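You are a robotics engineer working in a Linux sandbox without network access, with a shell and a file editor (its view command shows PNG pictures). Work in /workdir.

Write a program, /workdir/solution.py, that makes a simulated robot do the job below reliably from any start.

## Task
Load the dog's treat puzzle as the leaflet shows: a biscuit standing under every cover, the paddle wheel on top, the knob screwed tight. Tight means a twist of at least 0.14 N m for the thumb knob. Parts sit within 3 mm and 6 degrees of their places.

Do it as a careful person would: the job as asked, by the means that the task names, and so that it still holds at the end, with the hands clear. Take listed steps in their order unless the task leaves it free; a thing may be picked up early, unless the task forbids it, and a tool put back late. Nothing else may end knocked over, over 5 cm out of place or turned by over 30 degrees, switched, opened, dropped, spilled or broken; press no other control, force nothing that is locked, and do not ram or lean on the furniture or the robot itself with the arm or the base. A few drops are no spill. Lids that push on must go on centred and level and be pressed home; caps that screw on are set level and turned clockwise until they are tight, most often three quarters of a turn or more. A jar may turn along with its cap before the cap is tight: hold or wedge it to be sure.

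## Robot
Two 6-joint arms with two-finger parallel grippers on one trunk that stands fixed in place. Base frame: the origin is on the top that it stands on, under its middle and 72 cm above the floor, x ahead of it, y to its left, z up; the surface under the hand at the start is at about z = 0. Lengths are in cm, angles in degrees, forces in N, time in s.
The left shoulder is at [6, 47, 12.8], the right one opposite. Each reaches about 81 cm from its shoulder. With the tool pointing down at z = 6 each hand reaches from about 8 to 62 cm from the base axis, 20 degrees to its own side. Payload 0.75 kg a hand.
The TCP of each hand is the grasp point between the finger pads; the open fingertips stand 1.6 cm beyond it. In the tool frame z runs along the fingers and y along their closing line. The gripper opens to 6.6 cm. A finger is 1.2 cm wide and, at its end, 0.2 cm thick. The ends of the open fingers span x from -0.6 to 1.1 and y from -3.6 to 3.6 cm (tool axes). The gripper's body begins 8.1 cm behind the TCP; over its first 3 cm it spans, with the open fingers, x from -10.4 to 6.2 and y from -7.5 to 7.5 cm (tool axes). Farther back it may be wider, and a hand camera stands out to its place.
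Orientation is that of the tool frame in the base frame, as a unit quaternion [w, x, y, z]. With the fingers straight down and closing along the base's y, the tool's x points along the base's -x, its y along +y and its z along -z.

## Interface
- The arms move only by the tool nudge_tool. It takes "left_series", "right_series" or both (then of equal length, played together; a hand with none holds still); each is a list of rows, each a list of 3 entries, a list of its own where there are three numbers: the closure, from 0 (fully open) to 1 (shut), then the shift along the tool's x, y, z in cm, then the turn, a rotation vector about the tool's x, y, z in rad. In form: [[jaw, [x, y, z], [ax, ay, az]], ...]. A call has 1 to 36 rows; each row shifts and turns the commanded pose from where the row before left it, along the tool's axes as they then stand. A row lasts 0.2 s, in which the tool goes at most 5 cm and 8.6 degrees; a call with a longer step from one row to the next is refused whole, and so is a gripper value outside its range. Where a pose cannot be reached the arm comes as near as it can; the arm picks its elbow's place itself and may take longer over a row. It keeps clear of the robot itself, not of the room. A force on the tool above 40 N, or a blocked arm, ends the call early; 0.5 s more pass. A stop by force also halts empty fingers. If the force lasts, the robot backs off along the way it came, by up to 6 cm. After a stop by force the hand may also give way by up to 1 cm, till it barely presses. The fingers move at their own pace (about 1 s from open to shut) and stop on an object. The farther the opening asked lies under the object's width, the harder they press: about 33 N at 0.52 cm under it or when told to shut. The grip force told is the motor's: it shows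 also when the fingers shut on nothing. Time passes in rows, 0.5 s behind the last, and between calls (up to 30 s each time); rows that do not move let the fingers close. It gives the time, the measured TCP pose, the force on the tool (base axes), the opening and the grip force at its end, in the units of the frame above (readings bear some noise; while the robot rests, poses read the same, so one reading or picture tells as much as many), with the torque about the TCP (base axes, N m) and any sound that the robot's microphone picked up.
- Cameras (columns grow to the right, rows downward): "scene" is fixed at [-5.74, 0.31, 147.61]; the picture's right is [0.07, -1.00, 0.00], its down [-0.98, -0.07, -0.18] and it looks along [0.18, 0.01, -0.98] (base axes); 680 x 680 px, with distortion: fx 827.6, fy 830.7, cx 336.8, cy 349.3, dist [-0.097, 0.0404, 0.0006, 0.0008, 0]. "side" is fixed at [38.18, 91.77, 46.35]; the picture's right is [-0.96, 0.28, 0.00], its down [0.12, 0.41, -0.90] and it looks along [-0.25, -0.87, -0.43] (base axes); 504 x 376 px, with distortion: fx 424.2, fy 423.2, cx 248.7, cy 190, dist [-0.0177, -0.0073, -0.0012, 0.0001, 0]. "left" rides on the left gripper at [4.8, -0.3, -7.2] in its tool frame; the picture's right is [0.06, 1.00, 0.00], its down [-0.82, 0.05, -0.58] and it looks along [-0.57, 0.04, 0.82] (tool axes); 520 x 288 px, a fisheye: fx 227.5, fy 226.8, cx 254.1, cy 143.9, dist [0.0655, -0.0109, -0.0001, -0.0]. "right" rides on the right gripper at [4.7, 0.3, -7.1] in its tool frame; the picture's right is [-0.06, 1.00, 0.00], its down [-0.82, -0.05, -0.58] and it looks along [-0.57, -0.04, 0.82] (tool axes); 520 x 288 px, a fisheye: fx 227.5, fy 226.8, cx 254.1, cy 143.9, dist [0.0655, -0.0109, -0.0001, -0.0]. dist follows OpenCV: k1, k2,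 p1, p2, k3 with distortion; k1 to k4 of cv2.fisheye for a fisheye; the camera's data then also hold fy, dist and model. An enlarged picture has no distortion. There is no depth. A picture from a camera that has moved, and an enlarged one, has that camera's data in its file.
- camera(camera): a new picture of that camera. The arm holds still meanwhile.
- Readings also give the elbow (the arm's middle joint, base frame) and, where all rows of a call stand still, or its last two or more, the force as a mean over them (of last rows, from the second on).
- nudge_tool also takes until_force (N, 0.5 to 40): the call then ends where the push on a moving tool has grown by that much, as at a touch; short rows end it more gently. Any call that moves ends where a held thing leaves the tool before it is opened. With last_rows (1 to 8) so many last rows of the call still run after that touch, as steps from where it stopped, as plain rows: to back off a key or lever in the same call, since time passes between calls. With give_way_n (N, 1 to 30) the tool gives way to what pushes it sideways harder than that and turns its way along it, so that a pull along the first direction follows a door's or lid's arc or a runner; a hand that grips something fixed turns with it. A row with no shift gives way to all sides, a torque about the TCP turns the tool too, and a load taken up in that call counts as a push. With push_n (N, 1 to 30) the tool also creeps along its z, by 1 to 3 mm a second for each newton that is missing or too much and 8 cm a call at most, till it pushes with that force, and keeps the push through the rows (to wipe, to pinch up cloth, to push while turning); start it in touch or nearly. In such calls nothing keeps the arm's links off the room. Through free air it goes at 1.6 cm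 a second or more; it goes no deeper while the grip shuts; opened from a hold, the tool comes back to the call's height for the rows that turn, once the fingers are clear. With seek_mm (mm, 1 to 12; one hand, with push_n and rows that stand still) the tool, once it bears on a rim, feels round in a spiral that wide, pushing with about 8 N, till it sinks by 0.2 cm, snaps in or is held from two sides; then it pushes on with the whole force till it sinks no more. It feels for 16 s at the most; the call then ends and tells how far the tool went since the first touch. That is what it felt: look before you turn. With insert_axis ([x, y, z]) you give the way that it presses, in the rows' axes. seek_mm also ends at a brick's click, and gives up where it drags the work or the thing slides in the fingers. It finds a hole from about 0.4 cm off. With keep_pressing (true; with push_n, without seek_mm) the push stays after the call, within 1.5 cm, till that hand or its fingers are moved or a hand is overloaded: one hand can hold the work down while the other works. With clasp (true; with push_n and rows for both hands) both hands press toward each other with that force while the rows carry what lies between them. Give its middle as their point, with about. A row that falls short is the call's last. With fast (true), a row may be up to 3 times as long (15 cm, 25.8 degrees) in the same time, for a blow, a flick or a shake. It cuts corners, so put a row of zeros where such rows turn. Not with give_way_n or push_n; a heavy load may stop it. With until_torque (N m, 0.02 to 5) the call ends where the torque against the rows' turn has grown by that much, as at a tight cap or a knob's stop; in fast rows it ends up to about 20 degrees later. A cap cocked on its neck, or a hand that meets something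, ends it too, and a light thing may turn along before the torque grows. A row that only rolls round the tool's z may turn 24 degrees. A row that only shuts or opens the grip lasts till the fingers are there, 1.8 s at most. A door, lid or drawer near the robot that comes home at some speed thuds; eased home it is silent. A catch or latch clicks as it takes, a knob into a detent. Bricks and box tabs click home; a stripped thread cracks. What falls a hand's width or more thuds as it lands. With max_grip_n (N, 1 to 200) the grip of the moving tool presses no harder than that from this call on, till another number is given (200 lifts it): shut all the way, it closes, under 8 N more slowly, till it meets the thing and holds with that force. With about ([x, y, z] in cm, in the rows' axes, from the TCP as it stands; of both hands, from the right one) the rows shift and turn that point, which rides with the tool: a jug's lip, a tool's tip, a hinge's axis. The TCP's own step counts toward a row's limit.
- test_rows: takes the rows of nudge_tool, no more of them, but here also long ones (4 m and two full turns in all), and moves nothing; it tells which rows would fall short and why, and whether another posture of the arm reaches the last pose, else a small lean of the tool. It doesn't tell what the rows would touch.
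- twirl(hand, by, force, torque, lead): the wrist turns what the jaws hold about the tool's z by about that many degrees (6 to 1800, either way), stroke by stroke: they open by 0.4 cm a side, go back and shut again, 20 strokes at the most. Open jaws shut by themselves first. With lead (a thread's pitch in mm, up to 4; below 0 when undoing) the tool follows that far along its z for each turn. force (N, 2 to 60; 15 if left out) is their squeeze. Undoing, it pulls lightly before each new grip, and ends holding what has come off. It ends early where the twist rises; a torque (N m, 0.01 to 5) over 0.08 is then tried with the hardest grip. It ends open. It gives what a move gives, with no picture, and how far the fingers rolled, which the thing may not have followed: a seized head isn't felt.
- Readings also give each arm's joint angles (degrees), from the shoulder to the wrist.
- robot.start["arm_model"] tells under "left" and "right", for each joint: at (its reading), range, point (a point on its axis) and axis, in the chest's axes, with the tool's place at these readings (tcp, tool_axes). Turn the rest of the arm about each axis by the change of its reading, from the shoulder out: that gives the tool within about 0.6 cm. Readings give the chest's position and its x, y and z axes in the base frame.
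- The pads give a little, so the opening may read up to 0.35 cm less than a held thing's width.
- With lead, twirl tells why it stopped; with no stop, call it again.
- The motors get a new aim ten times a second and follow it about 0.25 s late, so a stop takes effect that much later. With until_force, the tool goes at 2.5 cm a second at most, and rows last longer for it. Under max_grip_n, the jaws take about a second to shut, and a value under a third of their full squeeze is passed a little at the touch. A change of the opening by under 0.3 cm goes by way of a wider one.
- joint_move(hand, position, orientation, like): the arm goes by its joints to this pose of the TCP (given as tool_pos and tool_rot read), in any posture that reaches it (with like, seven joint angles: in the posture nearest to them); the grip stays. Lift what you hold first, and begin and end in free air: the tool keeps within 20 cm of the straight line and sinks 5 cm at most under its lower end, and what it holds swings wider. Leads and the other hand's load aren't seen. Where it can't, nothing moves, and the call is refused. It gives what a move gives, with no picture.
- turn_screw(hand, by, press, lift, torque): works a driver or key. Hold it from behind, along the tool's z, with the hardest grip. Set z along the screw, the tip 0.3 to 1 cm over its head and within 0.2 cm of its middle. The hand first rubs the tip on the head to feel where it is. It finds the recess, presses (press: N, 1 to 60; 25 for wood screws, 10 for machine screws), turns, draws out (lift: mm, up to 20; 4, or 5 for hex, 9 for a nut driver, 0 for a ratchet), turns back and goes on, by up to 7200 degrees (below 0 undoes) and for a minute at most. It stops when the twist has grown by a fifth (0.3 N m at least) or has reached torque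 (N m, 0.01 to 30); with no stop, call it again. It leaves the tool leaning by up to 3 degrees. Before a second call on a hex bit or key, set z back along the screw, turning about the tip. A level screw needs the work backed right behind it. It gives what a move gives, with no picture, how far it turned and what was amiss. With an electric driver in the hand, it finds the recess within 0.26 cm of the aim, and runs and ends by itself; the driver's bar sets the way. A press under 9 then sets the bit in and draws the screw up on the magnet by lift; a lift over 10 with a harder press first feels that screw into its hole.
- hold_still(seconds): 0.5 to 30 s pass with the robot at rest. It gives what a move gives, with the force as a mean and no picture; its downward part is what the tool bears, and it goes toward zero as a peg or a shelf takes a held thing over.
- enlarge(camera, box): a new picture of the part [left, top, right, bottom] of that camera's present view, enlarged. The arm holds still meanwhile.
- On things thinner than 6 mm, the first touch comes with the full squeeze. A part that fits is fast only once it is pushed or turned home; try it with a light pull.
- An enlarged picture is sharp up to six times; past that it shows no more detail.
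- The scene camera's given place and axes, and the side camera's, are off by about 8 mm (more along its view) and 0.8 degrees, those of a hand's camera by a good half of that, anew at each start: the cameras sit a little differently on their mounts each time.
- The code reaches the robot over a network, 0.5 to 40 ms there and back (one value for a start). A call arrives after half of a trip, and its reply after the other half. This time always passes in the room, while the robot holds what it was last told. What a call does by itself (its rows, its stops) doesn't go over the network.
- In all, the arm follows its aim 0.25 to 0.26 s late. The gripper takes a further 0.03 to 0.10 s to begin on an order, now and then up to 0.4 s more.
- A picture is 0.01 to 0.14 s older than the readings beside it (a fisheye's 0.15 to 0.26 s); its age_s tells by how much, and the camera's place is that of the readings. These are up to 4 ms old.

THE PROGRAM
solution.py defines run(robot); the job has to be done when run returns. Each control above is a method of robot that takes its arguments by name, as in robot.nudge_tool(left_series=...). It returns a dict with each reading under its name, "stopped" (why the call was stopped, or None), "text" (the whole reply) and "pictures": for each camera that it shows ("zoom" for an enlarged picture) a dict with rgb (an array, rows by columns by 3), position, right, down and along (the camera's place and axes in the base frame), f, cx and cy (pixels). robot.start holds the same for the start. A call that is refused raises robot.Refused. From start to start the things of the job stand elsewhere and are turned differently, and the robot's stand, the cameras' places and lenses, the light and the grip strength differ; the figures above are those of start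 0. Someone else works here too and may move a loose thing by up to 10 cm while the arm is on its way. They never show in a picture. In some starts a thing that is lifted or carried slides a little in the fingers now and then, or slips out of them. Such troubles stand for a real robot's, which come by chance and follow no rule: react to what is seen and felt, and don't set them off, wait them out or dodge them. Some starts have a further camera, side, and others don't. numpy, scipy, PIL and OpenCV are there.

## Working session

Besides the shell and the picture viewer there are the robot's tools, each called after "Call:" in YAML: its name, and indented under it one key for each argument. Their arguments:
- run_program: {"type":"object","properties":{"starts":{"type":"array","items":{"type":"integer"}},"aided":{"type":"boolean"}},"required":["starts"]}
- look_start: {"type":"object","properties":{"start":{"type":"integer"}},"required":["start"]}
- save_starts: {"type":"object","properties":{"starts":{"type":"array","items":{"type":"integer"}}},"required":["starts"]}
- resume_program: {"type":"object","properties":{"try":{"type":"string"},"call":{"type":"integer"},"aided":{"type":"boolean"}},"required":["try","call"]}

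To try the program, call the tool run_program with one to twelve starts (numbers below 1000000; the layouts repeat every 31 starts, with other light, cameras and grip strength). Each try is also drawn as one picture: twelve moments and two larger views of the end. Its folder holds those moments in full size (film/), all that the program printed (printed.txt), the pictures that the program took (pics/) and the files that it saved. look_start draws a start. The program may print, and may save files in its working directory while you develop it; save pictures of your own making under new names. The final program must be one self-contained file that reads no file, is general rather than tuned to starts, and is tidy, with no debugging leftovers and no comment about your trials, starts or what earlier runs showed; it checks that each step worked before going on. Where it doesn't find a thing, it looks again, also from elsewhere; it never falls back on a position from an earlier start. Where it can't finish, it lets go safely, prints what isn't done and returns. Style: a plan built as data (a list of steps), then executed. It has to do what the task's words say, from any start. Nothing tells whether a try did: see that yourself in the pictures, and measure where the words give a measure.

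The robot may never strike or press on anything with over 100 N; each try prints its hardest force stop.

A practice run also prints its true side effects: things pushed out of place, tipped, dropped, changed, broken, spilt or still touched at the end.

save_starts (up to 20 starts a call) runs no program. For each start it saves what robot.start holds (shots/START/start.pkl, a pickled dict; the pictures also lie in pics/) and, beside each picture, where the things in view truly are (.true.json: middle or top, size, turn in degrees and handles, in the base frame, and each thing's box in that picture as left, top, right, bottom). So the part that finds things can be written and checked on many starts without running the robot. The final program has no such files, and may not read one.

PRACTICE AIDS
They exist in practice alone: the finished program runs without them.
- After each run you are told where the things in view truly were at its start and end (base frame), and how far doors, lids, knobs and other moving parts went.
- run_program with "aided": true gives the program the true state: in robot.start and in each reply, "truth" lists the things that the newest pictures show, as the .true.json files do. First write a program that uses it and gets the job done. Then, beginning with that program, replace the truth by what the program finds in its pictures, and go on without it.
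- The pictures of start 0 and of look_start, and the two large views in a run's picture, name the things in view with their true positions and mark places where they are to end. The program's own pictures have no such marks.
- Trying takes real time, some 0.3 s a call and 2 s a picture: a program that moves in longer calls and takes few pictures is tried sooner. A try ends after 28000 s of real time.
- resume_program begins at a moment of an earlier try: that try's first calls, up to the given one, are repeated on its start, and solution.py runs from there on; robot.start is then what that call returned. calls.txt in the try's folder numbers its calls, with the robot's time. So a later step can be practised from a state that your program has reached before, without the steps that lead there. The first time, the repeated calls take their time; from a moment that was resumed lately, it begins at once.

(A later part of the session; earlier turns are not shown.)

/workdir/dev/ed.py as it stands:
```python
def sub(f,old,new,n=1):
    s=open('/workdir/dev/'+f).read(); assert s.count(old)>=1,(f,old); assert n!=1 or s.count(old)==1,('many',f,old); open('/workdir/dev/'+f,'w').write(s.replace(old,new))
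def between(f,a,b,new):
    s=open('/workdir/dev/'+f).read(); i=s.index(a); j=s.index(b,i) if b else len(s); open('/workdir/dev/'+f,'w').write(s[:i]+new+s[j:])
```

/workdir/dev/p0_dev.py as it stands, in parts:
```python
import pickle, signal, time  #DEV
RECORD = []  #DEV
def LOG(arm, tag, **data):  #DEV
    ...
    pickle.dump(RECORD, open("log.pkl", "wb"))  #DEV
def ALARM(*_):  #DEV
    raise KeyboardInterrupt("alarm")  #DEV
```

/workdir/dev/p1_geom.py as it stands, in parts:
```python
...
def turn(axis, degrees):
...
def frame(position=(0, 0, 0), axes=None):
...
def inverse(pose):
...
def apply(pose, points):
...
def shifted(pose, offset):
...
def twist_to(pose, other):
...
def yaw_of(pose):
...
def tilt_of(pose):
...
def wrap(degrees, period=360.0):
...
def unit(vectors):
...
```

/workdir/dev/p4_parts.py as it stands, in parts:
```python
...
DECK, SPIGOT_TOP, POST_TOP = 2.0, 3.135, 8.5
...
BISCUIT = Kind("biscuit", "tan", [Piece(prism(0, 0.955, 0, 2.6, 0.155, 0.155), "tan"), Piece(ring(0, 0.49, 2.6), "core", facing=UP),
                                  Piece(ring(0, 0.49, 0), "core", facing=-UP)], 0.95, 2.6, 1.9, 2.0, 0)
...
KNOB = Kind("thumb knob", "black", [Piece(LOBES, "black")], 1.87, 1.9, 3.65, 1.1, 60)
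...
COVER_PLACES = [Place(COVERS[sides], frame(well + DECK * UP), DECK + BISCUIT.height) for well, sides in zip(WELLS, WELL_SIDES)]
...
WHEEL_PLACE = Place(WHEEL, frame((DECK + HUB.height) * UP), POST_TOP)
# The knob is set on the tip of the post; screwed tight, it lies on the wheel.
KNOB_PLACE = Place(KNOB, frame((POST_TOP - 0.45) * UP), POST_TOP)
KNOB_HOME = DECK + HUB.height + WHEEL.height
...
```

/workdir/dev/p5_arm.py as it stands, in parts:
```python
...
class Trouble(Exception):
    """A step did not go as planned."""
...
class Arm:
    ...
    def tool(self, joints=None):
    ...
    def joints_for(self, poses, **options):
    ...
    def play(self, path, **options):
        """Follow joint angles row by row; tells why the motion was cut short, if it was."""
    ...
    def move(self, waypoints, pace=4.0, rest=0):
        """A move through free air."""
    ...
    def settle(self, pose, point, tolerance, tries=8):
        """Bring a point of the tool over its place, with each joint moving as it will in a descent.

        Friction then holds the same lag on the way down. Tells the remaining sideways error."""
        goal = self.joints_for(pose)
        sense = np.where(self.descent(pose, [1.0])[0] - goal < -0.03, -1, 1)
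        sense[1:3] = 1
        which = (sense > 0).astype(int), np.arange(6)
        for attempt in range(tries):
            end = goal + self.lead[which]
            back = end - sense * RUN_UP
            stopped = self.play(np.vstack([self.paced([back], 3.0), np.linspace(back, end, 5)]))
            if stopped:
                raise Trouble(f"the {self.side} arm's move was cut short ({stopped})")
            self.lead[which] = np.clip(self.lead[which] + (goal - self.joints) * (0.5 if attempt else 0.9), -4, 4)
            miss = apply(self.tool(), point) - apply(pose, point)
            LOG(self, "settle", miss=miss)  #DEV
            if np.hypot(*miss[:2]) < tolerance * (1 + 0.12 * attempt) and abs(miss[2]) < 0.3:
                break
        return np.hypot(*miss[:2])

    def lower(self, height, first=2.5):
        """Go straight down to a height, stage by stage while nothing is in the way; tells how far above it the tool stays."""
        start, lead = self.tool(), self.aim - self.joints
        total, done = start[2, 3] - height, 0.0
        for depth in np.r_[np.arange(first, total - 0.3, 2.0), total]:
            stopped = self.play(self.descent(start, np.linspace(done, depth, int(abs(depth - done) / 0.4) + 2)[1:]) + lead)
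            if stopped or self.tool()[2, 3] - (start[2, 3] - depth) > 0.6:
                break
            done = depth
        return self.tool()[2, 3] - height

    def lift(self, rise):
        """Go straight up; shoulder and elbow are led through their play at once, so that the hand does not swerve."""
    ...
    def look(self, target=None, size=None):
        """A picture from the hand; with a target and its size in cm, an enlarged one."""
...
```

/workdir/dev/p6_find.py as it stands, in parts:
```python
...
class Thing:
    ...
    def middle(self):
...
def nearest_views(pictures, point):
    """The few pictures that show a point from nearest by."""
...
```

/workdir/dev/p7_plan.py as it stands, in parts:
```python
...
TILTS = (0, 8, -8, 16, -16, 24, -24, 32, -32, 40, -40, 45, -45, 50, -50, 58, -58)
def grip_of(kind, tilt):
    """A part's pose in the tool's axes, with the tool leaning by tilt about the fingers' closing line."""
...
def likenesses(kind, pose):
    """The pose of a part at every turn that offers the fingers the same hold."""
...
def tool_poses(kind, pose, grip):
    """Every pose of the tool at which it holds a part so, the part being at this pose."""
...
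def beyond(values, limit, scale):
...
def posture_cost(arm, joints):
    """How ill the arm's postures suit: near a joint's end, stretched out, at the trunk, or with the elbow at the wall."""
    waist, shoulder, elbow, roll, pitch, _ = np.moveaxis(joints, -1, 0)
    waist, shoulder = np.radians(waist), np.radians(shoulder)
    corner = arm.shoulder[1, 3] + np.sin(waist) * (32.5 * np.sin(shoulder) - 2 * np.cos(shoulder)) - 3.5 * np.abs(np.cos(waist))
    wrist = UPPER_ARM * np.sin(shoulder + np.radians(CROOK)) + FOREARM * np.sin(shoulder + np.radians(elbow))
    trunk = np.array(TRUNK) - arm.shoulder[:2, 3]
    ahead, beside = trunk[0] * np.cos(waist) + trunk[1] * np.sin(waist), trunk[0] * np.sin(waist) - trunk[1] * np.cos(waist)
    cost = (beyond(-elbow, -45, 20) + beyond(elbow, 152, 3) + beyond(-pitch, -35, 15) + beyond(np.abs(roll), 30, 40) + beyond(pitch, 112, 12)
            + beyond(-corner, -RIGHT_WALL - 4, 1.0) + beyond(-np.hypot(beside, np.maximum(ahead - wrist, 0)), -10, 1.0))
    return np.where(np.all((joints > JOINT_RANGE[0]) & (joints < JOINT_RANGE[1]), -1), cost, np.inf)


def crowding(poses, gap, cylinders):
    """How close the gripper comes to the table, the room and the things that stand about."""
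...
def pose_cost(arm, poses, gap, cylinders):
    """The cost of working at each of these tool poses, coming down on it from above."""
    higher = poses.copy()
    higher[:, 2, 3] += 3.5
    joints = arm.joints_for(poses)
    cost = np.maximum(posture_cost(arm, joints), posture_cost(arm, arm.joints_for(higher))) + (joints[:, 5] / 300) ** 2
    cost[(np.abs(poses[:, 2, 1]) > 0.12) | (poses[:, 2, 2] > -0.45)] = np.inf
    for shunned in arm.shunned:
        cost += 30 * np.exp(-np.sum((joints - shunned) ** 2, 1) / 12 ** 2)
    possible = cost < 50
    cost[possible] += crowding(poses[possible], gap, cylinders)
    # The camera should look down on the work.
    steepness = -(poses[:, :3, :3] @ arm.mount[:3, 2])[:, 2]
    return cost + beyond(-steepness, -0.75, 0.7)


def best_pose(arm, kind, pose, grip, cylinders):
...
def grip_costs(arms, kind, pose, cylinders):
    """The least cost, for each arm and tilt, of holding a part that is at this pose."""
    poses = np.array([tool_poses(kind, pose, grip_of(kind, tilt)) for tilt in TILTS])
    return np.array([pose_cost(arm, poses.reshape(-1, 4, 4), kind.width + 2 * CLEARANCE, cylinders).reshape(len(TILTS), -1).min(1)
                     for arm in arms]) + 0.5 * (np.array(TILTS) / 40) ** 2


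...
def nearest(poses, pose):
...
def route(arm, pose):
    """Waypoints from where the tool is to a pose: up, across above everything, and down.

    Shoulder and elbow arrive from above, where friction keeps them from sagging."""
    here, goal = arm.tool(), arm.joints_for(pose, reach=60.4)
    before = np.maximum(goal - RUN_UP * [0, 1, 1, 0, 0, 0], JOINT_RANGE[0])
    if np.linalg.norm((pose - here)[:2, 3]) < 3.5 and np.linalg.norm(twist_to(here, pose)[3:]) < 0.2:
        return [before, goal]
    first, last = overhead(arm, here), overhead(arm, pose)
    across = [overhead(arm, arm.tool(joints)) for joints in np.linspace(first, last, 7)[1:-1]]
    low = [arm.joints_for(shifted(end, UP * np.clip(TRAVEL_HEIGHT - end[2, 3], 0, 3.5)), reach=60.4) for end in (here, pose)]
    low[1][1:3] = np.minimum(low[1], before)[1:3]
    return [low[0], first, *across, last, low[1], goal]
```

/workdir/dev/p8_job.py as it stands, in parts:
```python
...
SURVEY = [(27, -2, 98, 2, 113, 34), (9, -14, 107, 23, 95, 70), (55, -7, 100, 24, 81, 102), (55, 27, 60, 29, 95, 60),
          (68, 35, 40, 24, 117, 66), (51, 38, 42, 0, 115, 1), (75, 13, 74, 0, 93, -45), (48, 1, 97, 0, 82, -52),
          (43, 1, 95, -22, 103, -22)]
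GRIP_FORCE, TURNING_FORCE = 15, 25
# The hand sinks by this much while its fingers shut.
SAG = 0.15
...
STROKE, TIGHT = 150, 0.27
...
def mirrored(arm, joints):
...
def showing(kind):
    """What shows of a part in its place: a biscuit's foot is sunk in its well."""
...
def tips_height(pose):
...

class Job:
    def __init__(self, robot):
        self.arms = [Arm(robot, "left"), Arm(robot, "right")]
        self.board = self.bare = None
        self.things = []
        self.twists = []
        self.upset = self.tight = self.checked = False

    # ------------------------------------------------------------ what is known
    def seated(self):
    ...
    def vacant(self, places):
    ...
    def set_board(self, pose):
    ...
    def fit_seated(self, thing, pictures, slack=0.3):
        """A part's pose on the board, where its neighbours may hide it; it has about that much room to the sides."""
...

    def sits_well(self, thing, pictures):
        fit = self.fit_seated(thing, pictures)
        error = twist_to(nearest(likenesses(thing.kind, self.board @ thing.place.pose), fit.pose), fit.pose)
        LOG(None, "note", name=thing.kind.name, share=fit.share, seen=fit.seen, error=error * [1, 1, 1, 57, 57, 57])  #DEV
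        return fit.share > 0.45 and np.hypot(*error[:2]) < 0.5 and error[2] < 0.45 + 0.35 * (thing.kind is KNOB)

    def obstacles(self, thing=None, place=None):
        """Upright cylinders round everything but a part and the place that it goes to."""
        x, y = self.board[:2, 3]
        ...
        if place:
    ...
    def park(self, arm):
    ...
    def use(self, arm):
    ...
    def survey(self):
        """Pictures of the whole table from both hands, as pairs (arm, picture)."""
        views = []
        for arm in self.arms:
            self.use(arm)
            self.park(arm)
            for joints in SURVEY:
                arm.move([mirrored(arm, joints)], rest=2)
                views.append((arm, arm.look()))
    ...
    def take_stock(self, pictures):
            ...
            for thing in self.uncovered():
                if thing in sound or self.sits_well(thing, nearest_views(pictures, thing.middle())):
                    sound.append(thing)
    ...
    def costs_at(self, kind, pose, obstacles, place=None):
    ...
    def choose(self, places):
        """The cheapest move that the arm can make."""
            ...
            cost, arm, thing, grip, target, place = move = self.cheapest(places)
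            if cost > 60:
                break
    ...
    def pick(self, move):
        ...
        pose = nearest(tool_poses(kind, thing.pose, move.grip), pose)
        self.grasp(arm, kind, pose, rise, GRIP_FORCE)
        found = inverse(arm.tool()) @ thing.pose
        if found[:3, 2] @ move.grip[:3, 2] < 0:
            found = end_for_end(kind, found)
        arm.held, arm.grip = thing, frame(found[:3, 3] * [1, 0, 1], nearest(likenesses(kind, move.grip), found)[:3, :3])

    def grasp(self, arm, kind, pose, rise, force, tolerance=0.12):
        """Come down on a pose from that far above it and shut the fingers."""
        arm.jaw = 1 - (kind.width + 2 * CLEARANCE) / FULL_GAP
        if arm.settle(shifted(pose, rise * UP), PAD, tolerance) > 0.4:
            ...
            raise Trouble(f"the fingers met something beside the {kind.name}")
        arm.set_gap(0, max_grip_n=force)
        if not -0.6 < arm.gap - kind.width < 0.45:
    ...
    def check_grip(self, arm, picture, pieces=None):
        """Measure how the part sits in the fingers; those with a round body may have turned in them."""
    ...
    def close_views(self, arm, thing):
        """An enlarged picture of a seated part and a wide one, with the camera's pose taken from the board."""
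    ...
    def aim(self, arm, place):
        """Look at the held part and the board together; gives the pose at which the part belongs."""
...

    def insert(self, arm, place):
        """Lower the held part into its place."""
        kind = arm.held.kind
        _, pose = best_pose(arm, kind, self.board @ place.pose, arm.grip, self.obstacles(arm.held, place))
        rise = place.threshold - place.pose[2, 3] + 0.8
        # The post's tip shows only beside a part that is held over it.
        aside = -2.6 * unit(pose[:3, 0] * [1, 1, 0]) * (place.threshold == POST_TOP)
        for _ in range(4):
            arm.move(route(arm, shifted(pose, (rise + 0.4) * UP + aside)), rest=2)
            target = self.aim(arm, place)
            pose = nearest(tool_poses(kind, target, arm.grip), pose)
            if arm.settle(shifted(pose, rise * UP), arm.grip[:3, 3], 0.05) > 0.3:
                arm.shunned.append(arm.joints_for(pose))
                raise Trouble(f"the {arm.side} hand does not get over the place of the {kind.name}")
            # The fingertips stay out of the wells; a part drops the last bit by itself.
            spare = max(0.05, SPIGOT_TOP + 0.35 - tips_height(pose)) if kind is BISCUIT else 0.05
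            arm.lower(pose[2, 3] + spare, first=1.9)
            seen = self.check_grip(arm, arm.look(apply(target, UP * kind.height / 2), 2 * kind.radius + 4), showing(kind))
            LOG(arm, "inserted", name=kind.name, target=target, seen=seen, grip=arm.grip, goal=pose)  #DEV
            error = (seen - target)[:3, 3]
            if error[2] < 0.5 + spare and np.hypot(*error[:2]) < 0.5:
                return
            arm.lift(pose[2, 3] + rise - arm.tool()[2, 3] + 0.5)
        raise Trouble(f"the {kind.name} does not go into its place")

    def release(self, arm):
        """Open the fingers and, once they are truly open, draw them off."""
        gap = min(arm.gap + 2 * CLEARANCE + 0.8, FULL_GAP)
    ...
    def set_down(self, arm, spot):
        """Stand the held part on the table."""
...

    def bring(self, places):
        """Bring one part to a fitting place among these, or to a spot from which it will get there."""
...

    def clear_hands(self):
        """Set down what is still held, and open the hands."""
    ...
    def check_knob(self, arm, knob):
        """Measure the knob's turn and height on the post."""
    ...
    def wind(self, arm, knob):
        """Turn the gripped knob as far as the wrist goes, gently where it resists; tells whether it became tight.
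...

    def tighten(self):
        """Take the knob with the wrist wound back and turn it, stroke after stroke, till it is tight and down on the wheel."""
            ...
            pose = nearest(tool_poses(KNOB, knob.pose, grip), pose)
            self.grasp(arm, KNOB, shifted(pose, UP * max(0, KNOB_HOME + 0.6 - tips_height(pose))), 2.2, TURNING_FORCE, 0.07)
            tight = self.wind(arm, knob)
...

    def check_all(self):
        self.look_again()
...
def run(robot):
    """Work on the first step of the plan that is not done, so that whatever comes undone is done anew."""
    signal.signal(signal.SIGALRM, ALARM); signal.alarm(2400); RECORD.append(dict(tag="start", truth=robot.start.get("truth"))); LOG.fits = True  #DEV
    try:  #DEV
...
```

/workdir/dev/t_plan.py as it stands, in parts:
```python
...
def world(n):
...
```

```bash
cd /workdir/dev; export OMP_NUM_THREADS=1 OPENBLAS_NUM_THREADS=1; cat > /tmp/e3.py <<'E'
import sys; sys.path.insert(0,'/workdir/dev')
from ed import *
# arm
sub('p5_arm.py','''        which = (sense > 0).astype(int), np.arange(6)
''','''        which = (sense > 0).astype(int), np.arange(6)
        self.lead[1, 1:3] = (self.aim - self.joints)[1:3]
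''')
sub('p5_arm.py','''        start, lead = self.tool(), self.aim - self.joints
        total, done''','''        start, lead = self.tool(), (self.aim - self.joints) * [0.3, 1, 1, 1, 1, 1]
        total, done''')
# route
sub('p7_plan.py','''    return [low[0], first, *across, last, low[1], goal]''','''    return [*np.clip([low[0], first, *across, last, low[1]], JOINT_RANGE[0], JOINT_RANGE[1] - 1), goal]''')
sub('p7_plan.py','''    return cost + beyond(-steepness, -0.75, 0.7)''','''    return cost + beyond(-steepness, -0.8, 0.6)''')
sub('p7_plan.py','''0.5 * (np.array(TILTS) / 40) ** 2''','''0.5 * ((np.array(TILTS) - 4) / 40) ** 2''')
sub('p7_plan.py','''beyond(-elbow, -45, 20)''','''beyond(-elbow, -55, 20)''')
sub('p4_parts.py','POST_TOP - 0.45','POST_TOP - 0.3')
# job
sub('p8_job.py','''GRIP_FORCE, TURNING_FORCE = 15, 25
''','''# Each further round of views has the waist and the wrist turned by some degrees.
SURVEY_CHANGES = np.array([(0, 0, 0, 0, 0, 0), (-4, 0, 0, 0, 0, 30), (3, 0, 0, 0, 0, -30)])
GRIP_FORCE, GENTLE_FORCE = 25, 15
# Where a part is aimed, try after try, beside the seen middle of its place.
SEARCH = [np.zeros(3)] * 2 + [turn("z", degrees) @ [0.17, 0, 0] for degrees in (0, 180, 90, 270)]
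''')
sub('p8_job.py','''        self.twists = []
''','''        self.twists = []
        self.rounds = 0
''')
sub('p8_job.py','''        views = []
        for arm in self.arms:
            self.use(arm)
            self.park(arm)
            for joints in SURVEY:
''','''        views, change = [], SURVEY_CHANGES[self.rounds % len(SURVEY_CHANGES)]
        self.rounds += 1
        for arm in self.arms:
            self.use(arm)
            self.park(arm)
            for joints in SURVEY + change:
''')
between('p8_job.py','    def sits_well','    def obstacles','''    def seat_error(self, thing, pictures):
        """How far a seated part is seen to be from its place, as a shift and a turn; None if it is not there."""
        fit = self.fit_seated(thing, pictures)
        error = twist_to(nearest(likenesses(thing.kind, self.board @ thing.place.pose), fit.pose), fit.pose)
        LOG(None, "note", name=thing.kind.name, share=fit.share, seen=fit.seen, error=error * [1, 1, 1, 57, 57, 57])  #DEV
        return error if fit.share > 0.45 and np.hypot(*error[:2]) < 0.6 and error[2] < 0.75 else None

''')
sub('p8_job.py','''self.sits_well(thing, nearest_views(pictures, thing.middle())):''','''self.seat_error(thing, nearest_views(pictures, thing.middle())) is not None:''')
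sub('p8_job.py','''        self.grasp(arm, kind, pose, rise, GRIP_FORCE)
        found''','''        self.grasp(arm, kind, pose, rise)
        found''')
sub('p8_job.py','''nearest(likenesses(kind, move.grip), found)[:3, :3])
''','''nearest(likenesses(kind, move.grip), found)[:3, :3])
        if thing.place:
            thing.place = None
            arm.lift(3.0)
''')
sub('p8_job.py','def grasp(self, arm, kind, pose, rise, force, tolerance=0.12):','def grasp(self, arm, kind, pose, rise, tolerance=0.12):')
sub('p8_job.py','max_grip_n=force','max_grip_n=GENTLE_FORCE if kind is BISCUIT else GRIP_FORCE')
sub('p8_job.py','2.2, TURNING_FORCE, 0.07)','2.2, 0.07)')
between('p8_job.py','    def insert','    def release','''    def insert(self, arm, place):
        """Lower the held part into its place."""
        kind = arm.held.kind
        _, pose = best_pose(arm, kind, self.board @ place.pose, arm.grip, self.obstacles(arm.held, place))
        rise = place.threshold - place.pose[2, 3] + 0.8
        for offset in SEARCH:
            lookout = shifted(pose, (rise + 0.4) * UP + aside(place, pose, arm.grip))
            arm.move(route(arm, lookout))
            arm.settle(lookout, arm.grip[:3, 3], 0.4, tries=2)
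            target = self.aim(arm, place)
            pose = shifted(nearest(tool_poses(kind, target, arm.grip), pose), offset)
            if arm.settle(shifted(pose, rise * UP), arm.grip[:3, 3], 0.05) > 0.3:
                arm.shunned.append(arm.joints_for(pose))
                raise Trouble(f"the {arm.side} hand does not get over the place of the {kind.name}")
            # The fingertips stay out of the wells, where a biscuit drops the last bit by itself; a cover is pressed home.
            spare = max(0.05, SPIGOT_TOP + 0.35 - tips_height(pose)) if kind is BISCUIT else -0.12 if place in COVER_PLACES else 0.05
            arm.lower(pose[2, 3] + spare, first=1.9)
            seen = self.check_grip(arm, arm.look(apply(target, UP * kind.height / 2), 2 * kind.radius + 4), showing(kind))
            LOG(arm, "inserted", name=kind.name, target=target, seen=seen, grip=arm.grip, goal=pose)  #DEV
            error = (seen - target)[:3, 3] - offset
            askew = place is KNOB_PLACE and tilt_of(seen) > 4.5
            if error[2] < spare + (0.42 if place in COVER_PLACES else 0.6) and np.hypot(*error[:2]) < 0.5 and not askew:
                return
            arm.lift(pose[2, 3] + rise - arm.tool()[2, 3] + 0.5)
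        raise Trouble(f"the {kind.name} does not go into its place")

''')
sub('p8_job.py','''class Job:''','''def aside(place, pose, grip):
    """A shift of the tool that lets its camera see the post's tip past the held part, and past a paddle that points to it."""
    paddle = place is WHEEL_PLACE and abs(wrap(np.degrees(np.arctan2(grip[0, 1], grip[0, 0])) - 90, 120)) < 30
    return turn("z", 55 * paddle) @ unit(pose[:3, 0] * [1, 1, 0]) * -2.6 * (place.threshold == POST_TOP)


class Job:''')
between('p8_job.py','    def bring','    def clear_hands','''    def put(self, arm, thing, place):
        """Leave the held part in its place; tells how far from it the part is then seen."""
        self.insert(arm, place)
        thing.place, thing.seat = place, frame(place.pose[:3, 3], turn("z", yaw_of(inverse(self.board) @ arm.tool() @ arm.grip)))
        self.set_board(self.board)
        self.checked = False
        if place is KNOB_PLACE:
            self.tight = False
            self.wind(arm, thing)
        self.release(arm)
        error = self.seat_error(thing, self.close_views(arm, thing))
        if error is None:
            raise Trouble(f"the {thing.kind.name} is not seen in its place")
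        return error

    def bring(self, places):
        """Bring one part to a fitting place among these, or to a spot from which it will get there."""
        _, arm, thing, _, target, place = move = self.choose(self.vacant(places))
        for _ in range(3):
            self.pick(move)
            if place is None:
                return self.set_down(arm, target)
            error = self.put(arm, thing, place)
            if place not in COVER_PLACES or (error[2] < 0.32 and np.hypot(*error[3:5]) < np.radians(2.7)):
                return
        raise Trouble(f"the {thing.kind.name} stays wedged on its rim")

''')
between('p8_job.py','    def tighten','    def check_all','''    def catch_thread(self, arm):
        """A knob that has missed the thread lies low on the post; raised to the thread's start, it takes hold."""
        height, lead = arm.tool()[2, 3], arm.aim - arm.joints
        arm.lift(1.2)
        arm.play([arm.joints + lead])
        arm.lower(min(arm.tool()[2, 3], height + 0.75))

    def tighten(self):
        """Take the knob with the wrist wound back and turn it, stroke after stroke, till it is tight and down on the wheel."""
        knob = next(thing for thing in self.seated() if thing.kind is KNOB)
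        grip = grip_of(KNOB, 0)
        arm = self.arms[np.argmin(self.costs_at(KNOB, knob.pose, self.obstacles(knob, KNOB_PLACE))[:, 0])]
        self.use(arm)
        for stroke in range(9):
            poses = tool_poses(KNOB, knob.pose, grip)
            pose = poses[np.argmin(np.abs(arm.joints_for(poses)[:, 5] + STROKE - 25))]
            arm.move(route(arm, shifted(pose, 3.2 * UP)), rest=2)
            self.check_knob(arm, knob)
            pose = nearest(tool_poses(KNOB, knob.pose, grip), pose)
            self.grasp(arm, KNOB, shifted(pose, UP * max(0, KNOB_HOME + 0.6 - tips_height(pose))), 2.2, 0.07)
            if stroke == 0 and knob.seat[2, 3] < KNOB_HOME + 0.45:
                self.catch_thread(arm)
            tight = self.wind(arm, knob)
            self.release(arm)
            if tight:
                self.check_knob(arm, knob)
                self.tight = knob.seat[2, 3] < KNOB_HOME + 0.5
                break
        if not self.tight:
            raise Trouble("the knob does not draw down tight")

''')
sub('p8_job.py','signal.signal(signal.SIGALRM, ALARM); signal.alarm(2400); ','')
sub('p8_job.py','if cost > 60:','if cost > 45:')
between('p0_dev.py','def ALARM',None,'')
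sub('p0_dev.py','pickle, signal, time','pickle')
E
python3 /tmp/e3.py; bash build.sh; cat t_plan.py | head -50
```

```text
from shape import *
import json,time
class R: pass
def truth(n):
    T={}
    for f in glob.glob(f'/workdir/shots/{n}/pics/*.true.json'):
        for t in json.load(open(f))['things']: T[(t['name'],tuple(t['centre']))]=t
    return list(T.values())
def thing_of(t):
    k=KINDS[t['name']]; c=np.array(t['centre'])
    if t['tilt']>45: P=frame([*c[:2],0],turn('z',t['yaw']+90))@frame([-k.height/2,0,k.width/2],LYING)
    elif k is WHEEL: P=frame([*c[:2],0],turn('z',t['yaw']))
    else: P=frame([*c[:2],t['foot_top_z'][0]],turn('z',t['yaw']))
    return Thing(k,P)
def world(n):
    r=R(); r.start=pickle.load(open(f'/workdir/shots/{n}/start.pkl','rb')); job=Job(r)
    T=truth(n); b=[t for t in T if 'board' in t['name']][0]; job.things=[thing_of(t) for t in T if t['name'] in KINDS]
    job.set_board(frame([*b['centre'][:2],0],turn('z',b['yaw']))); job.bare=np.ones(TABLE.shape[:2],bool)
    return job
if __name__=='__main__':
  t0=time.time()
  for n in map(int,sys.argv[1:]):
    job=world(n); out=[]
    for places in (WELL_PLACES,COVER_PLACES,[HUB_PLACE],[WHEEL_PLACE],[KNOB_PLACE]):
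        for _ in range(12):
            if not job.vacant(places): break
            try: m=job.cheapest(job.vacant(places))
            except Trouble as e: out.append('none '+places[0].kind.name); break
            th=m.thing; ly=tilt_of(th.pose)>45
            if m.cost>2.5 or ly or m.place is None: out.append(f"{th.kind.name[:6]}{th.pose[:2,3].round(0)}{'lying' if ly else ''} {m.cost:.1f}{m.arm.side[0]}{np.degrees(np.arctan2(m.grip[0,2],-m.grip[2,2])):.0f}{'' if m.place else ' relay'};")
            if m.place: th.place=m.place; th.seat=m.place.pose; job.set_board(job.board)
            else: th.pose=m.target
    print(n,len(job.things),*out)
  print(time.time()-t0)
```

```bash
cd /workdir/dev; export OMP_NUM_THREADS=1 OPENBLAS_NUM_THREADS=1; (python3 t_plan.py 0 1 2 3 4 5 6 7 8 9 > /tmp/o1 & python3 t_plan.py 10 11 12 13 14 15 16 17 18 19 > /tmp/o2; wait); cat /tmp/o1 /tmp/o2; cat > v.py <<'E'
from t_plan import *
job=world(0)
for arm in job.arms:
    for ch in SURVEY_CHANGES:
        J=np.array([mirrored(arm,j) for j in SURVEY+ch]); P=arm.tool(J)
        print(arm.side,posture_cost(arm,J).round(1),crowding(P,6.6,ROBOT_BODY).round(1),P[:,2,3].round(0),P[:,0,3].round(0))
E
python3 v.py
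```

```text
0 15 biscui[23. 37.]lying 3.2l40; thumb [ 44. -32.] 4.4r16 relay;
1 15
2 15 biscui[15. 17.]lying 4.8l-58;
3 15 thumb [ 44. -35.] 3.5r16 relay;
4 15 thumb [ 13. -33.] 3.3r32 relay;
5 15 biscui[15. 21.]lying 3.7l40; biscui[28.  9.]lying 4.6l50;
6 15 biscui[25. 16.]lying 5.1l50; thumb [ 20. -48.] 3.1r24 relay;
7 15 biscui[34. 25.]lying 4.0l50;
8 15 biscui[17. 28.]lying 3.2l45;
9 15
19.329070568084717
10 15
11 15 thumb [ 45. -26.] 4.3r16 relay;
12 15
13 15
14 15 round [ 21. -53.] 3.9r40; thumb [ 15. -25.] 2.6r8 relay;
15 15 biscui[19. 28.]lying 3.9l-50; thumb [ 13. -31.] 3.0r24 relay;
16 15 biscui[13. 16.]lying 3.5l40; thumb [ 14. -33.] 3.3r32 relay;
17 15 biscui[29. 10.]lying 6.9l-58;
18 15
19 15 biscui[28. 16.]lying 4.9l50;
21.83642816543579
left [0.  0.  0.  0.  0.7 0.5 0.  0.  0. ] [0. 0. 0. 0. 0. 0. 0. 0. 0.] [22. 23. 23. 21. 23. 18. 22. 18. 22.] [28. 30. 19. 26. 17. 36. 17. 30. 33.]
left [0.  0.  0.  0.  0.7 0.5 0.  0.  0. ] [0. 0. 0. 0. 0. 0. 0. 0. 0.] [22. 23. 23. 21. 23. 18. 22. 18. 22.] [29. 31. 21. 29. 20. 38. 20. 32. 34.]
left [0.  0.  0.  0.  0.7 0.5 0.  0.  0. ] [0. 0. 0. 0. 0. 0. 0. 0. 0.] [22. 23. 23. 21. 23. 18. 22. 18. 22.] [27. 30. 17. 23. 14. 34. 15. 29. 32.]
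right [0.  0.  0.1 0.  0.7 0.5 0.  0.  0. ] [0. 0. 0. 0. 0. 0. 0. 0. 0.] [22. 23. 23. 21. 23. 18. 22. 18. 22.] [28. 30. 19. 26. 17. 36. 17. 30. 33.]
right [0.  0.  0.1 0.  0.7 0.5 0.  0.  0. ] [0. 0. 0. 0. 0. 0. 0. 0. 0.] [22. 23. 23. 21. 23. 18. 22. 18. 22.] [29. 31. 21. 29. 20. 38. 20. 32. 34.]
right [0.  0.  0.2 0.  0.7 0.5 0.  0.  0. ] [0. 0. 0. 0. 0. 0. 0. 0. 0.] [22. 23. 23. 21. 23. 18. 22. 18. 22.] [27. 30. 17. 23. 14. 34. 15. 29. 32.]
```

Call:
run_program:
  starts: [11,12,13,14,15,17]
  aided: true

```text
start 11: the program ran to its end; ended at 1787 s after 1203 calls; force stops 0; side effects: none; picture: runs/020_start11/film.png
truly, at the start (base frame, cm): treat puzzle board middle [32.0, -2.7, 4.2], turned -90.0 degrees; dog biscuit middle [13.2, -7.3, 1.3], turned 106.0 degrees; round cover middle [24.2, -36.9, 1.8], turned 19.0 degrees; dog biscuit middle [30.8, 39.3, 1.3], turned -118.0 degrees; square cover middle [39.9, -37.7, 1.8], turned 112.0 degrees; dog biscuit middle [8.2, 0.4, 1.3], turned 60.0 degrees; hexagonal cover middle [19.1, -20.1, 1.8], turned -124.0 degrees; dog biscuit middle [47.4, 6.1, 1.3], turned 117.0 degrees; round cover middle [38.2, -27.0, 1.8], turned -65.0 degrees; dog biscuit middle [20.9, 33.8, 1.3], turned -130.0 degrees; square cover middle [33.1, -48.4, 1.8], turned 175.0 degrees; dog biscuit middle [14.7, 9.1, 1.3], turned 131.0 degrees; hexagonal cover middle [27.4, -20.5, 1.8], turned 112.0 degrees; spinner hub middle [47.8, -8.4, 2.0], turned -176.0 degrees; paddle wheel middle [42.5, 23.9, 0.8], turned 93.0 degrees; thumb knob middle [45.2, -26.1, 1.0], turned -116.0 degrees
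truly, at the end (base frame, cm): treat puzzle board middle [32.0, -2.7, 4.2], turned -90.0 degrees; dog biscuit middle [32.0, -10.9, 3.3], turned 91.0 degrees; round cover middle [24.2, -36.9, 1.8], turned 19.0 degrees; dog biscuit middle [24.7, 1.7, 3.3], turned -179.0 degrees; square cover middle [39.9, -37.7, 1.8], turned 112.0 degrees; dog biscuit middle [24.6, -6.9, 3.3], turned 45.0 degrees; hexagonal cover middle [12.3, -13.9, 1.8], turned -120.0 degrees; dog biscuit middle [32.1, 5.9, 3.3], turned 174.0 degrees; round cover middle [32.0, -11.1, 3.8], turned -66.0 degrees; dog biscuit middle [39.1, -6.8, 3.3], turned -170.0 degrees; square cover middle [33.1, -48.4, 1.8], turned 175.0 degrees; dog biscuit middle [39.3, 1.6, 3.3], turned 133.0 degrees; hexagonal cover middle [25.3, -23.9, 1.8], turned 120.0 degrees; spinner hub middle [47.8, -8.4, 2.0], turned -176.0 degrees; paddle wheel middle [42.5, 23.9, 0.8], turned 93.0 degrees; thumb knob middle [45.2, -26.1, 1.0], turned -116.0 degrees
Setback at 'stand a biscuit in every well': the biscuit is no longer where it was
Setback at 'stand a biscuit in every well': the biscuit does not go into its place
Setback at 'stand a biscuit in every well': the biscuit is not seen in the hand
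Setback at 'stand a biscuit in every well': the biscuit does not go into its place
Setback at 'stand a biscuit in every well': the biscuit is not seen in the hand
Setback at 'stand a biscuit in every well': the biscuit is not seen in the hand
Setback at 'stand a biscuit in every well': the biscuit is not seen in the hand
Setback at 'put a cover over every biscuit': the hexagonal cover is not seen in the hand
Setback at 'put a cover over every biscuit': the hexagonal cover is not seen in the hand
Setback at 'put a cover over every biscuit': the hexagonal cover is not seen in the hand
Setback at 'put a cover over every biscuit': the hexagonal cover is not seen in the hand
Setback at 'put a cover over every biscuit': the hexagonal cover is not seen in the hand
Setback at 'put a cover over every biscuit': the hexagonal cover is not seen in the hand
Setback at 'put a cover over every biscuit': the hexagonal cover is not seen in the hand
Setback at 'put a cover over every biscuit': the hexagonal cover is not seen in the hand
Not done: put a cover over every biscuit; slide the hub onto the post; put the paddle wheel on top; set the knob on the post; screw the knob tight; check the whole puzzle

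start 12: the program ran to its end; ended at 811 s after 621 calls; force stops 0; side effects: none; picture: runs/020_start12/film.png
truly, at the start (base frame, cm): treat puzzle board middle [33.9, -3.0, 4.2], turned -90.0 degrees; dog biscuit middle [14.0, 2.9, 1.3], turned -55.0 degrees; round cover middle [13.9, -22.0, 1.8], turned -72.0 degrees; dog biscuit middle [53.7, -5.7, 1.3], turned -142.0 degrees; square cover middle [9.0, -9.2, 1.8], turned 92.0 degrees; dog biscuit middle [21.5, -19.7, 1.3], turned -174.0 degrees; hexagonal cover middle [29.1, -37.0, 1.8], turned -38.0 degrees; dog biscuit middle [23.2, 15.4, 2.0], turned 94.0 degrees; round cover middle [13.7, -29.2, 1.8], turned -85.0 degrees; dog biscuit middle [39.4, 36.5, 1.3], turned -131.0 degrees; square cover middle [37.6, -36.3, 1.8], turned 90.0 degrees; dog biscuit middle [31.3, 39.1, 1.3], turned 37.0 degrees; hexagonal cover middle [38.1, -22.9, 1.8], turned -25.0 degrees; spinner hub middle [38.2, -44.6, 2.0], turned 27.0 degrees; paddle wheel middle [42.1, 22.0, 0.8], turned 86.0 degrees; thumb knob middle [28.6, -24.7, 1.0], turned -173.0 degrees
truly, at the end (base frame, cm): treat puzzle board middle [33.9, -3.0, 4.2], turned -90.0 degrees; dog biscuit middle [33.8, -11.4, 3.3], turned -85.0 degrees; round cover middle [33.9, -11.4, 3.8], turned -103.0 degrees; dog biscuit middle [26.6, -7.4, 3.3], turned 103.0 degrees; square cover middle [26.6, 1.1, 3.8], turned 90.0 degrees; dog biscuit middle [41.0, -7.3, 3.3], turned -173.0 degrees; hexagonal cover middle [26.6, -7.2, 3.8], turned 30.0 degrees; dog biscuit middle [34.1, 5.3, 3.3], turned 94.0 degrees; round cover middle [33.8, 5.4, 3.8], turned 155.0 degrees; dog biscuit middle [41.4, 1.2, 3.3], turned -146.0 degrees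; square cover middle [41.1, -7.2, 3.8], turned -180.0 degrees; dog biscuit middle [26.8, 1.4, 3.3], turned -24.0 degrees; hexagonal cover middle [41.2, 1.2, 3.8], turned -30.0 degrees; spinner hub middle [33.9, -3.0, 4.0], turned 43.0 degrees; paddle wheel middle [31.9, -3.0, 6.7], turned 90.0 degrees; thumb knob middle [33.9, -3.0, 8.5], turned 64.0 degrees
The puzzle is loaded.

start 13: the program ran to its end; ended at 1769 s after 1260 calls; force stops 0; side effects: none; picture: runs/020_start13/film.png
truly, at the start (base frame, cm): treat puzzle board middle [35.6, -1.7, 4.2], turned -93.0 degrees; dog biscuit middle [9.5, 3.0, 2.0], turned 146.0 degrees; round cover middle [15.4, -35.7, 1.8], turned 113.0 degrees; dog biscuit middle [13.2, -5.2, 1.3], turned -17.0 degrees; square cover middle [27.0, -20.4, 1.8], turned -179.0 degrees; dog biscuit middle [22.3, 28.6, 1.3], turned 32.0 degrees; hexagonal cover middle [24.1, -33.6, 1.8], turned -92.0 degrees; dog biscuit middle [9.1, 31.0, 1.3], turned -135.0 degrees; round cover middle [37.1, -47.0, 1.8], turned -11.0 degrees; dog biscuit middle [47.3, 37.3, 1.3], turned 177.0 degrees; square cover middle [33.8, -32.8, 1.8], turned -71.0 degrees; dog biscuit middle [17.6, 31.3, 1.3], turned -12.0 degrees; hexagonal cover middle [9.7, -16.0, 1.8], turned -151.0 degrees; spinner hub middle [36.3, -21.8, 2.0], turned 132.0 degrees; paddle wheel middle [36.5, 22.1, 0.8], turned 1.0 degrees; thumb knob middle [26.9, -46.3, 1.0], turned 91.0 degrees
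truly, at the end (base frame, cm): treat puzzle board middle [35.6, -1.8, 4.2], turned -93.0 degrees; dog biscuit middle [42.7, -6.2, 3.3], turned -127.0 degrees; round cover middle [36.0, 6.6, 3.8], turned -114.0 degrees; dog biscuit middle [35.0, -10.0, 3.3], turned -35.0 degrees; square cover middle [42.7, -6.3, 3.8], turned -94.0 degrees; dog biscuit middle [28.3, -5.6, 3.3], turned 13.0 degrees; hexagonal cover middle [43.1, 2.0, 3.8], turned -153.0 degrees; dog biscuit middle [36.1, 6.6, 3.3], turned -108.0 degrees; round cover middle [35.1, -10.1, 3.8], turned 56.0 degrees; dog biscuit middle [43.0, 2.2, 3.3], turned 174.0 degrees; square cover middle [28.5, 2.9, 3.8], turned -3.0 degrees; dog biscuit middle [28.7, 2.9, 3.3], turned -30.0 degrees; hexagonal cover middle [28.1, -5.5, 3.8], turned -153.0 degrees; spinner hub middle [35.6, -1.8, 4.0], turned 143.0 degrees; paddle wheel middle [36.8, -0.1, 6.7], turned -34.0 degrees; thumb knob middle [35.6, -1.8, 8.5], turned -60.0 degrees
Setback at 'put a cover over every biscuit': the round cover does not go into its place
Setback at 'put a cover over every biscuit': the round cover does not go into its place
Setback at 'put a cover over every biscuit': the round cover does not go into its place
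Setback at 'put a cover over every biscuit': the round cover does not go into its place
The puzzle is loaded.

start 14: the program ran to its end; ended at 1106 s after 781 calls; force stops 0; side effects: none; picture: runs/020_start14/film.png
truly, at the start (base frame, cm): treat puzzle board middle [33.6, -7.0, 4.2], turned -92.0 degrees; dog biscuit middle [43.0, 32.5, 1.3], turned 93.0 degrees; round cover middle [20.6, -52.8, 1.8], turned -169.0 degrees; dog biscuit middle [14.6, 5.3, 1.3], turned -47.0 degrees; square cover middle [41.0, -27.2, 1.8], turned 109.0 degrees; dog biscuit middle [16.1, -8.5, 1.3], turned -94.0 degrees; hexagonal cover middle [47.1, -39.7, 1.8], turned 62.0 degrees; dog biscuit middle [8.7, 3.5, 1.3], turned -156.0 degrees; round cover middle [38.2, -47.3, 1.8], turned 36.0 degrees; dog biscuit middle [29.5, 24.4, 2.0], turned 81.0 degrees; square cover middle [37.9, -36.8, 1.8], turned -162.0 degrees; dog biscuit middle [8.5, 16.6, 1.3], turned -169.0 degrees; hexagonal cover middle [27.4, -27.3, 1.8], turned -45.0 degrees; spinner hub middle [24.5, -43.9, 2.0], turned -163.0 degrees; paddle wheel middle [41.6, 17.4, 0.8], turned 88.0 degrees; thumb knob middle [15.2, -25.1, 1.0], turned 157.0 degrees
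truly, at the end (base frame, cm): treat puzzle board middle [33.6, -7.0, 4.2], turned -92.0 degrees; dog biscuit middle [41.2, -3.0, 3.3], turned 0.0 degrees; round cover middle [33.8, 1.4, 3.8], turned -35.0 degrees; dog biscuit middle [26.2, -10.9, 3.3], turned -64.0 degrees; square cover middle [26.5, -2.5, 3.8], turned 89.0 degrees; dog biscuit middle [33.4, -15.3, 3.3], turned -125.0 degrees; hexagonal cover middle [26.2, -10.9, 3.8], turned -32.0 degrees; dog biscuit middle [40.7, -11.3, 3.3], turned 97.0 degrees; round cover middle [33.3, -15.4, 3.8], turned 34.0 degrees; dog biscuit middle [26.4, -2.4, 3.3], turned 61.0 degrees; square cover middle [40.8, -11.4, 3.8], turned -91.0 degrees; dog biscuit middle [33.8, 1.6, 3.3], turned -140.0 degrees; hexagonal cover middle [41.0, -3.0, 3.8], turned -32.0 degrees; spinner hub middle [33.6, -7.0, 4.0], turned -105.0 degrees; paddle wheel middle [32.6, -5.2, 6.7], turned 29.0 degrees; thumb knob middle [33.6, -7.0, 8.5], turned -2.0 degrees
Setback at 'stand a biscuit in every well': the biscuit is no longer where it was
The puzzle is loaded.

start 15: the program ran to its end; ended at 982 s after 719 calls; force stops 0; side effects: none; picture: runs/020_start15/film.png
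truly, at the start (base frame, cm): treat puzzle board middle [26.1, -6.4, 4.2], turned -83.0 degrees; dog biscuit middle [6.7, 10.3, 1.3], turned 153.0 degrees; round cover middle [45.6, -34.0, 1.8], turned -47.0 degrees; dog biscuit middle [29.4, 39.0, 1.3], turned 92.0 degrees; square cover middle [32.4, -34.0, 1.8], turned -100.0 degrees; dog biscuit middle [33.7, 13.7, 1.3], turned -46.0 degrees; hexagonal cover middle [24.5, -50.1, 1.8], turned -83.0 degrees; dog biscuit middle [25.0, 21.9, 2.0], turned -42.0 degrees; round cover middle [42.9, -41.3, 1.8], turned -138.0 degrees; dog biscuit middle [18.2, 29.0, 0.9], turned 45.0 degrees; square cover middle [23.6, -26.3, 1.8], turned -31.0 degrees; dog biscuit middle [8.4, 28.9, 1.3], turned 42.0 degrees; hexagonal cover middle [45.1, -17.8, 1.8], turned -165.0 degrees; spinner hub middle [44.6, -26.6, 2.0], turned 155.0 degrees; paddle wheel middle [42.3, 26.1, 0.8], turned 94.0 degrees; thumb knob middle [12.9, -31.3, 1.0], turned 56.0 degrees
truly, at the end (base frame, cm): treat puzzle board middle [26.0, -6.3, 4.2], turned -83.0 degrees; dog biscuit middle [26.8, -14.7, 3.3], turned 55.0 degrees; round cover middle [27.0, -14.7, 3.8], turned -161.0 degrees; dog biscuit middle [18.5, -2.9, 3.3], turned 23.0 degrees; square cover middle [18.2, -3.0, 3.8], turned 7.0 degrees; dog biscuit middle [19.4, -11.4, 3.3], turned -85.0 degrees; hexagonal cover middle [32.7, -1.2, 3.8], turned 157.0 degrees; dog biscuit middle [32.9, -1.3, 3.3], turned -51.0 degrees; round cover middle [25.0, 2.0, 3.8], turned -131.0 degrees; dog biscuit middle [33.6, -9.6, 3.3], turned 22.0 degrees; square cover middle [33.8, -9.6, 3.8], turned -83.0 degrees; dog biscuit middle [25.1, 2.0, 3.3], turned 64.0 degrees; hexagonal cover middle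 [19.2, -11.3, 3.8], turned 97.0 degrees; spinner hub middle [26.0, -6.4, 4.0], turned 42.0 degrees; paddle wheel middle [26.8, -4.5, 6.7], turned -23.0 degrees; thumb knob middle [26.0, -6.3, 8.5], turned -167.0 degrees
The puzzle is loaded.

start 17: the program ran to its end; ended at 1073 s after 776 calls; force stops 0; side effects: none; picture: runs/020_start17/film.png
truly, at the start (base frame, cm): treat puzzle board middle [27.1, -4.0, 4.2], turned -87.0 degrees; dog biscuit middle [21.1, 35.3, 1.3], turned -78.0 degrees; round cover middle [36.1, -23.8, 1.8], turned -106.0 degrees; dog biscuit middle [27.8, 11.2, 0.9], turned 44.0 degrees; square cover middle [6.2, -18.6, 1.8], turned 130.0 degrees; dog biscuit middle [5.4, 7.7, 1.3], turned 133.0 degrees; hexagonal cover middle [29.8, -22.7, 1.8], turned -3.0 degrees; dog biscuit middle [2.5, 17.8, 1.3], turned -25.0 degrees; round cover middle [29.7, -51.6, 1.8], turned -50.0 degrees; dog biscuit middle [10.7, -0.6, 1.3], turned 81.0 degrees; square cover middle [23.5, -41.9, 1.8], turned 106.0 degrees; dog biscuit middle [16.5, 13.9, 2.0], turned -26.0 degrees; hexagonal cover middle [22.0, -23.9, 1.8], turned -89.0 degrees; spinner hub middle [43.9, 4.3, 2.0], turned 18.0 degrees; paddle wheel middle [37.6, 23.7, 0.8], turned 88.0 degrees; thumb knob middle [29.3, -32.6, 1.0], turned 108.0 degrees
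truly, at the end (base frame, cm): 
Setback at 'stand a biscuit in every well': the biscuit is no longer where it was
Setback at 'put the paddle wheel on top': the board is no longer where it was
The puzzle is loaded.
```

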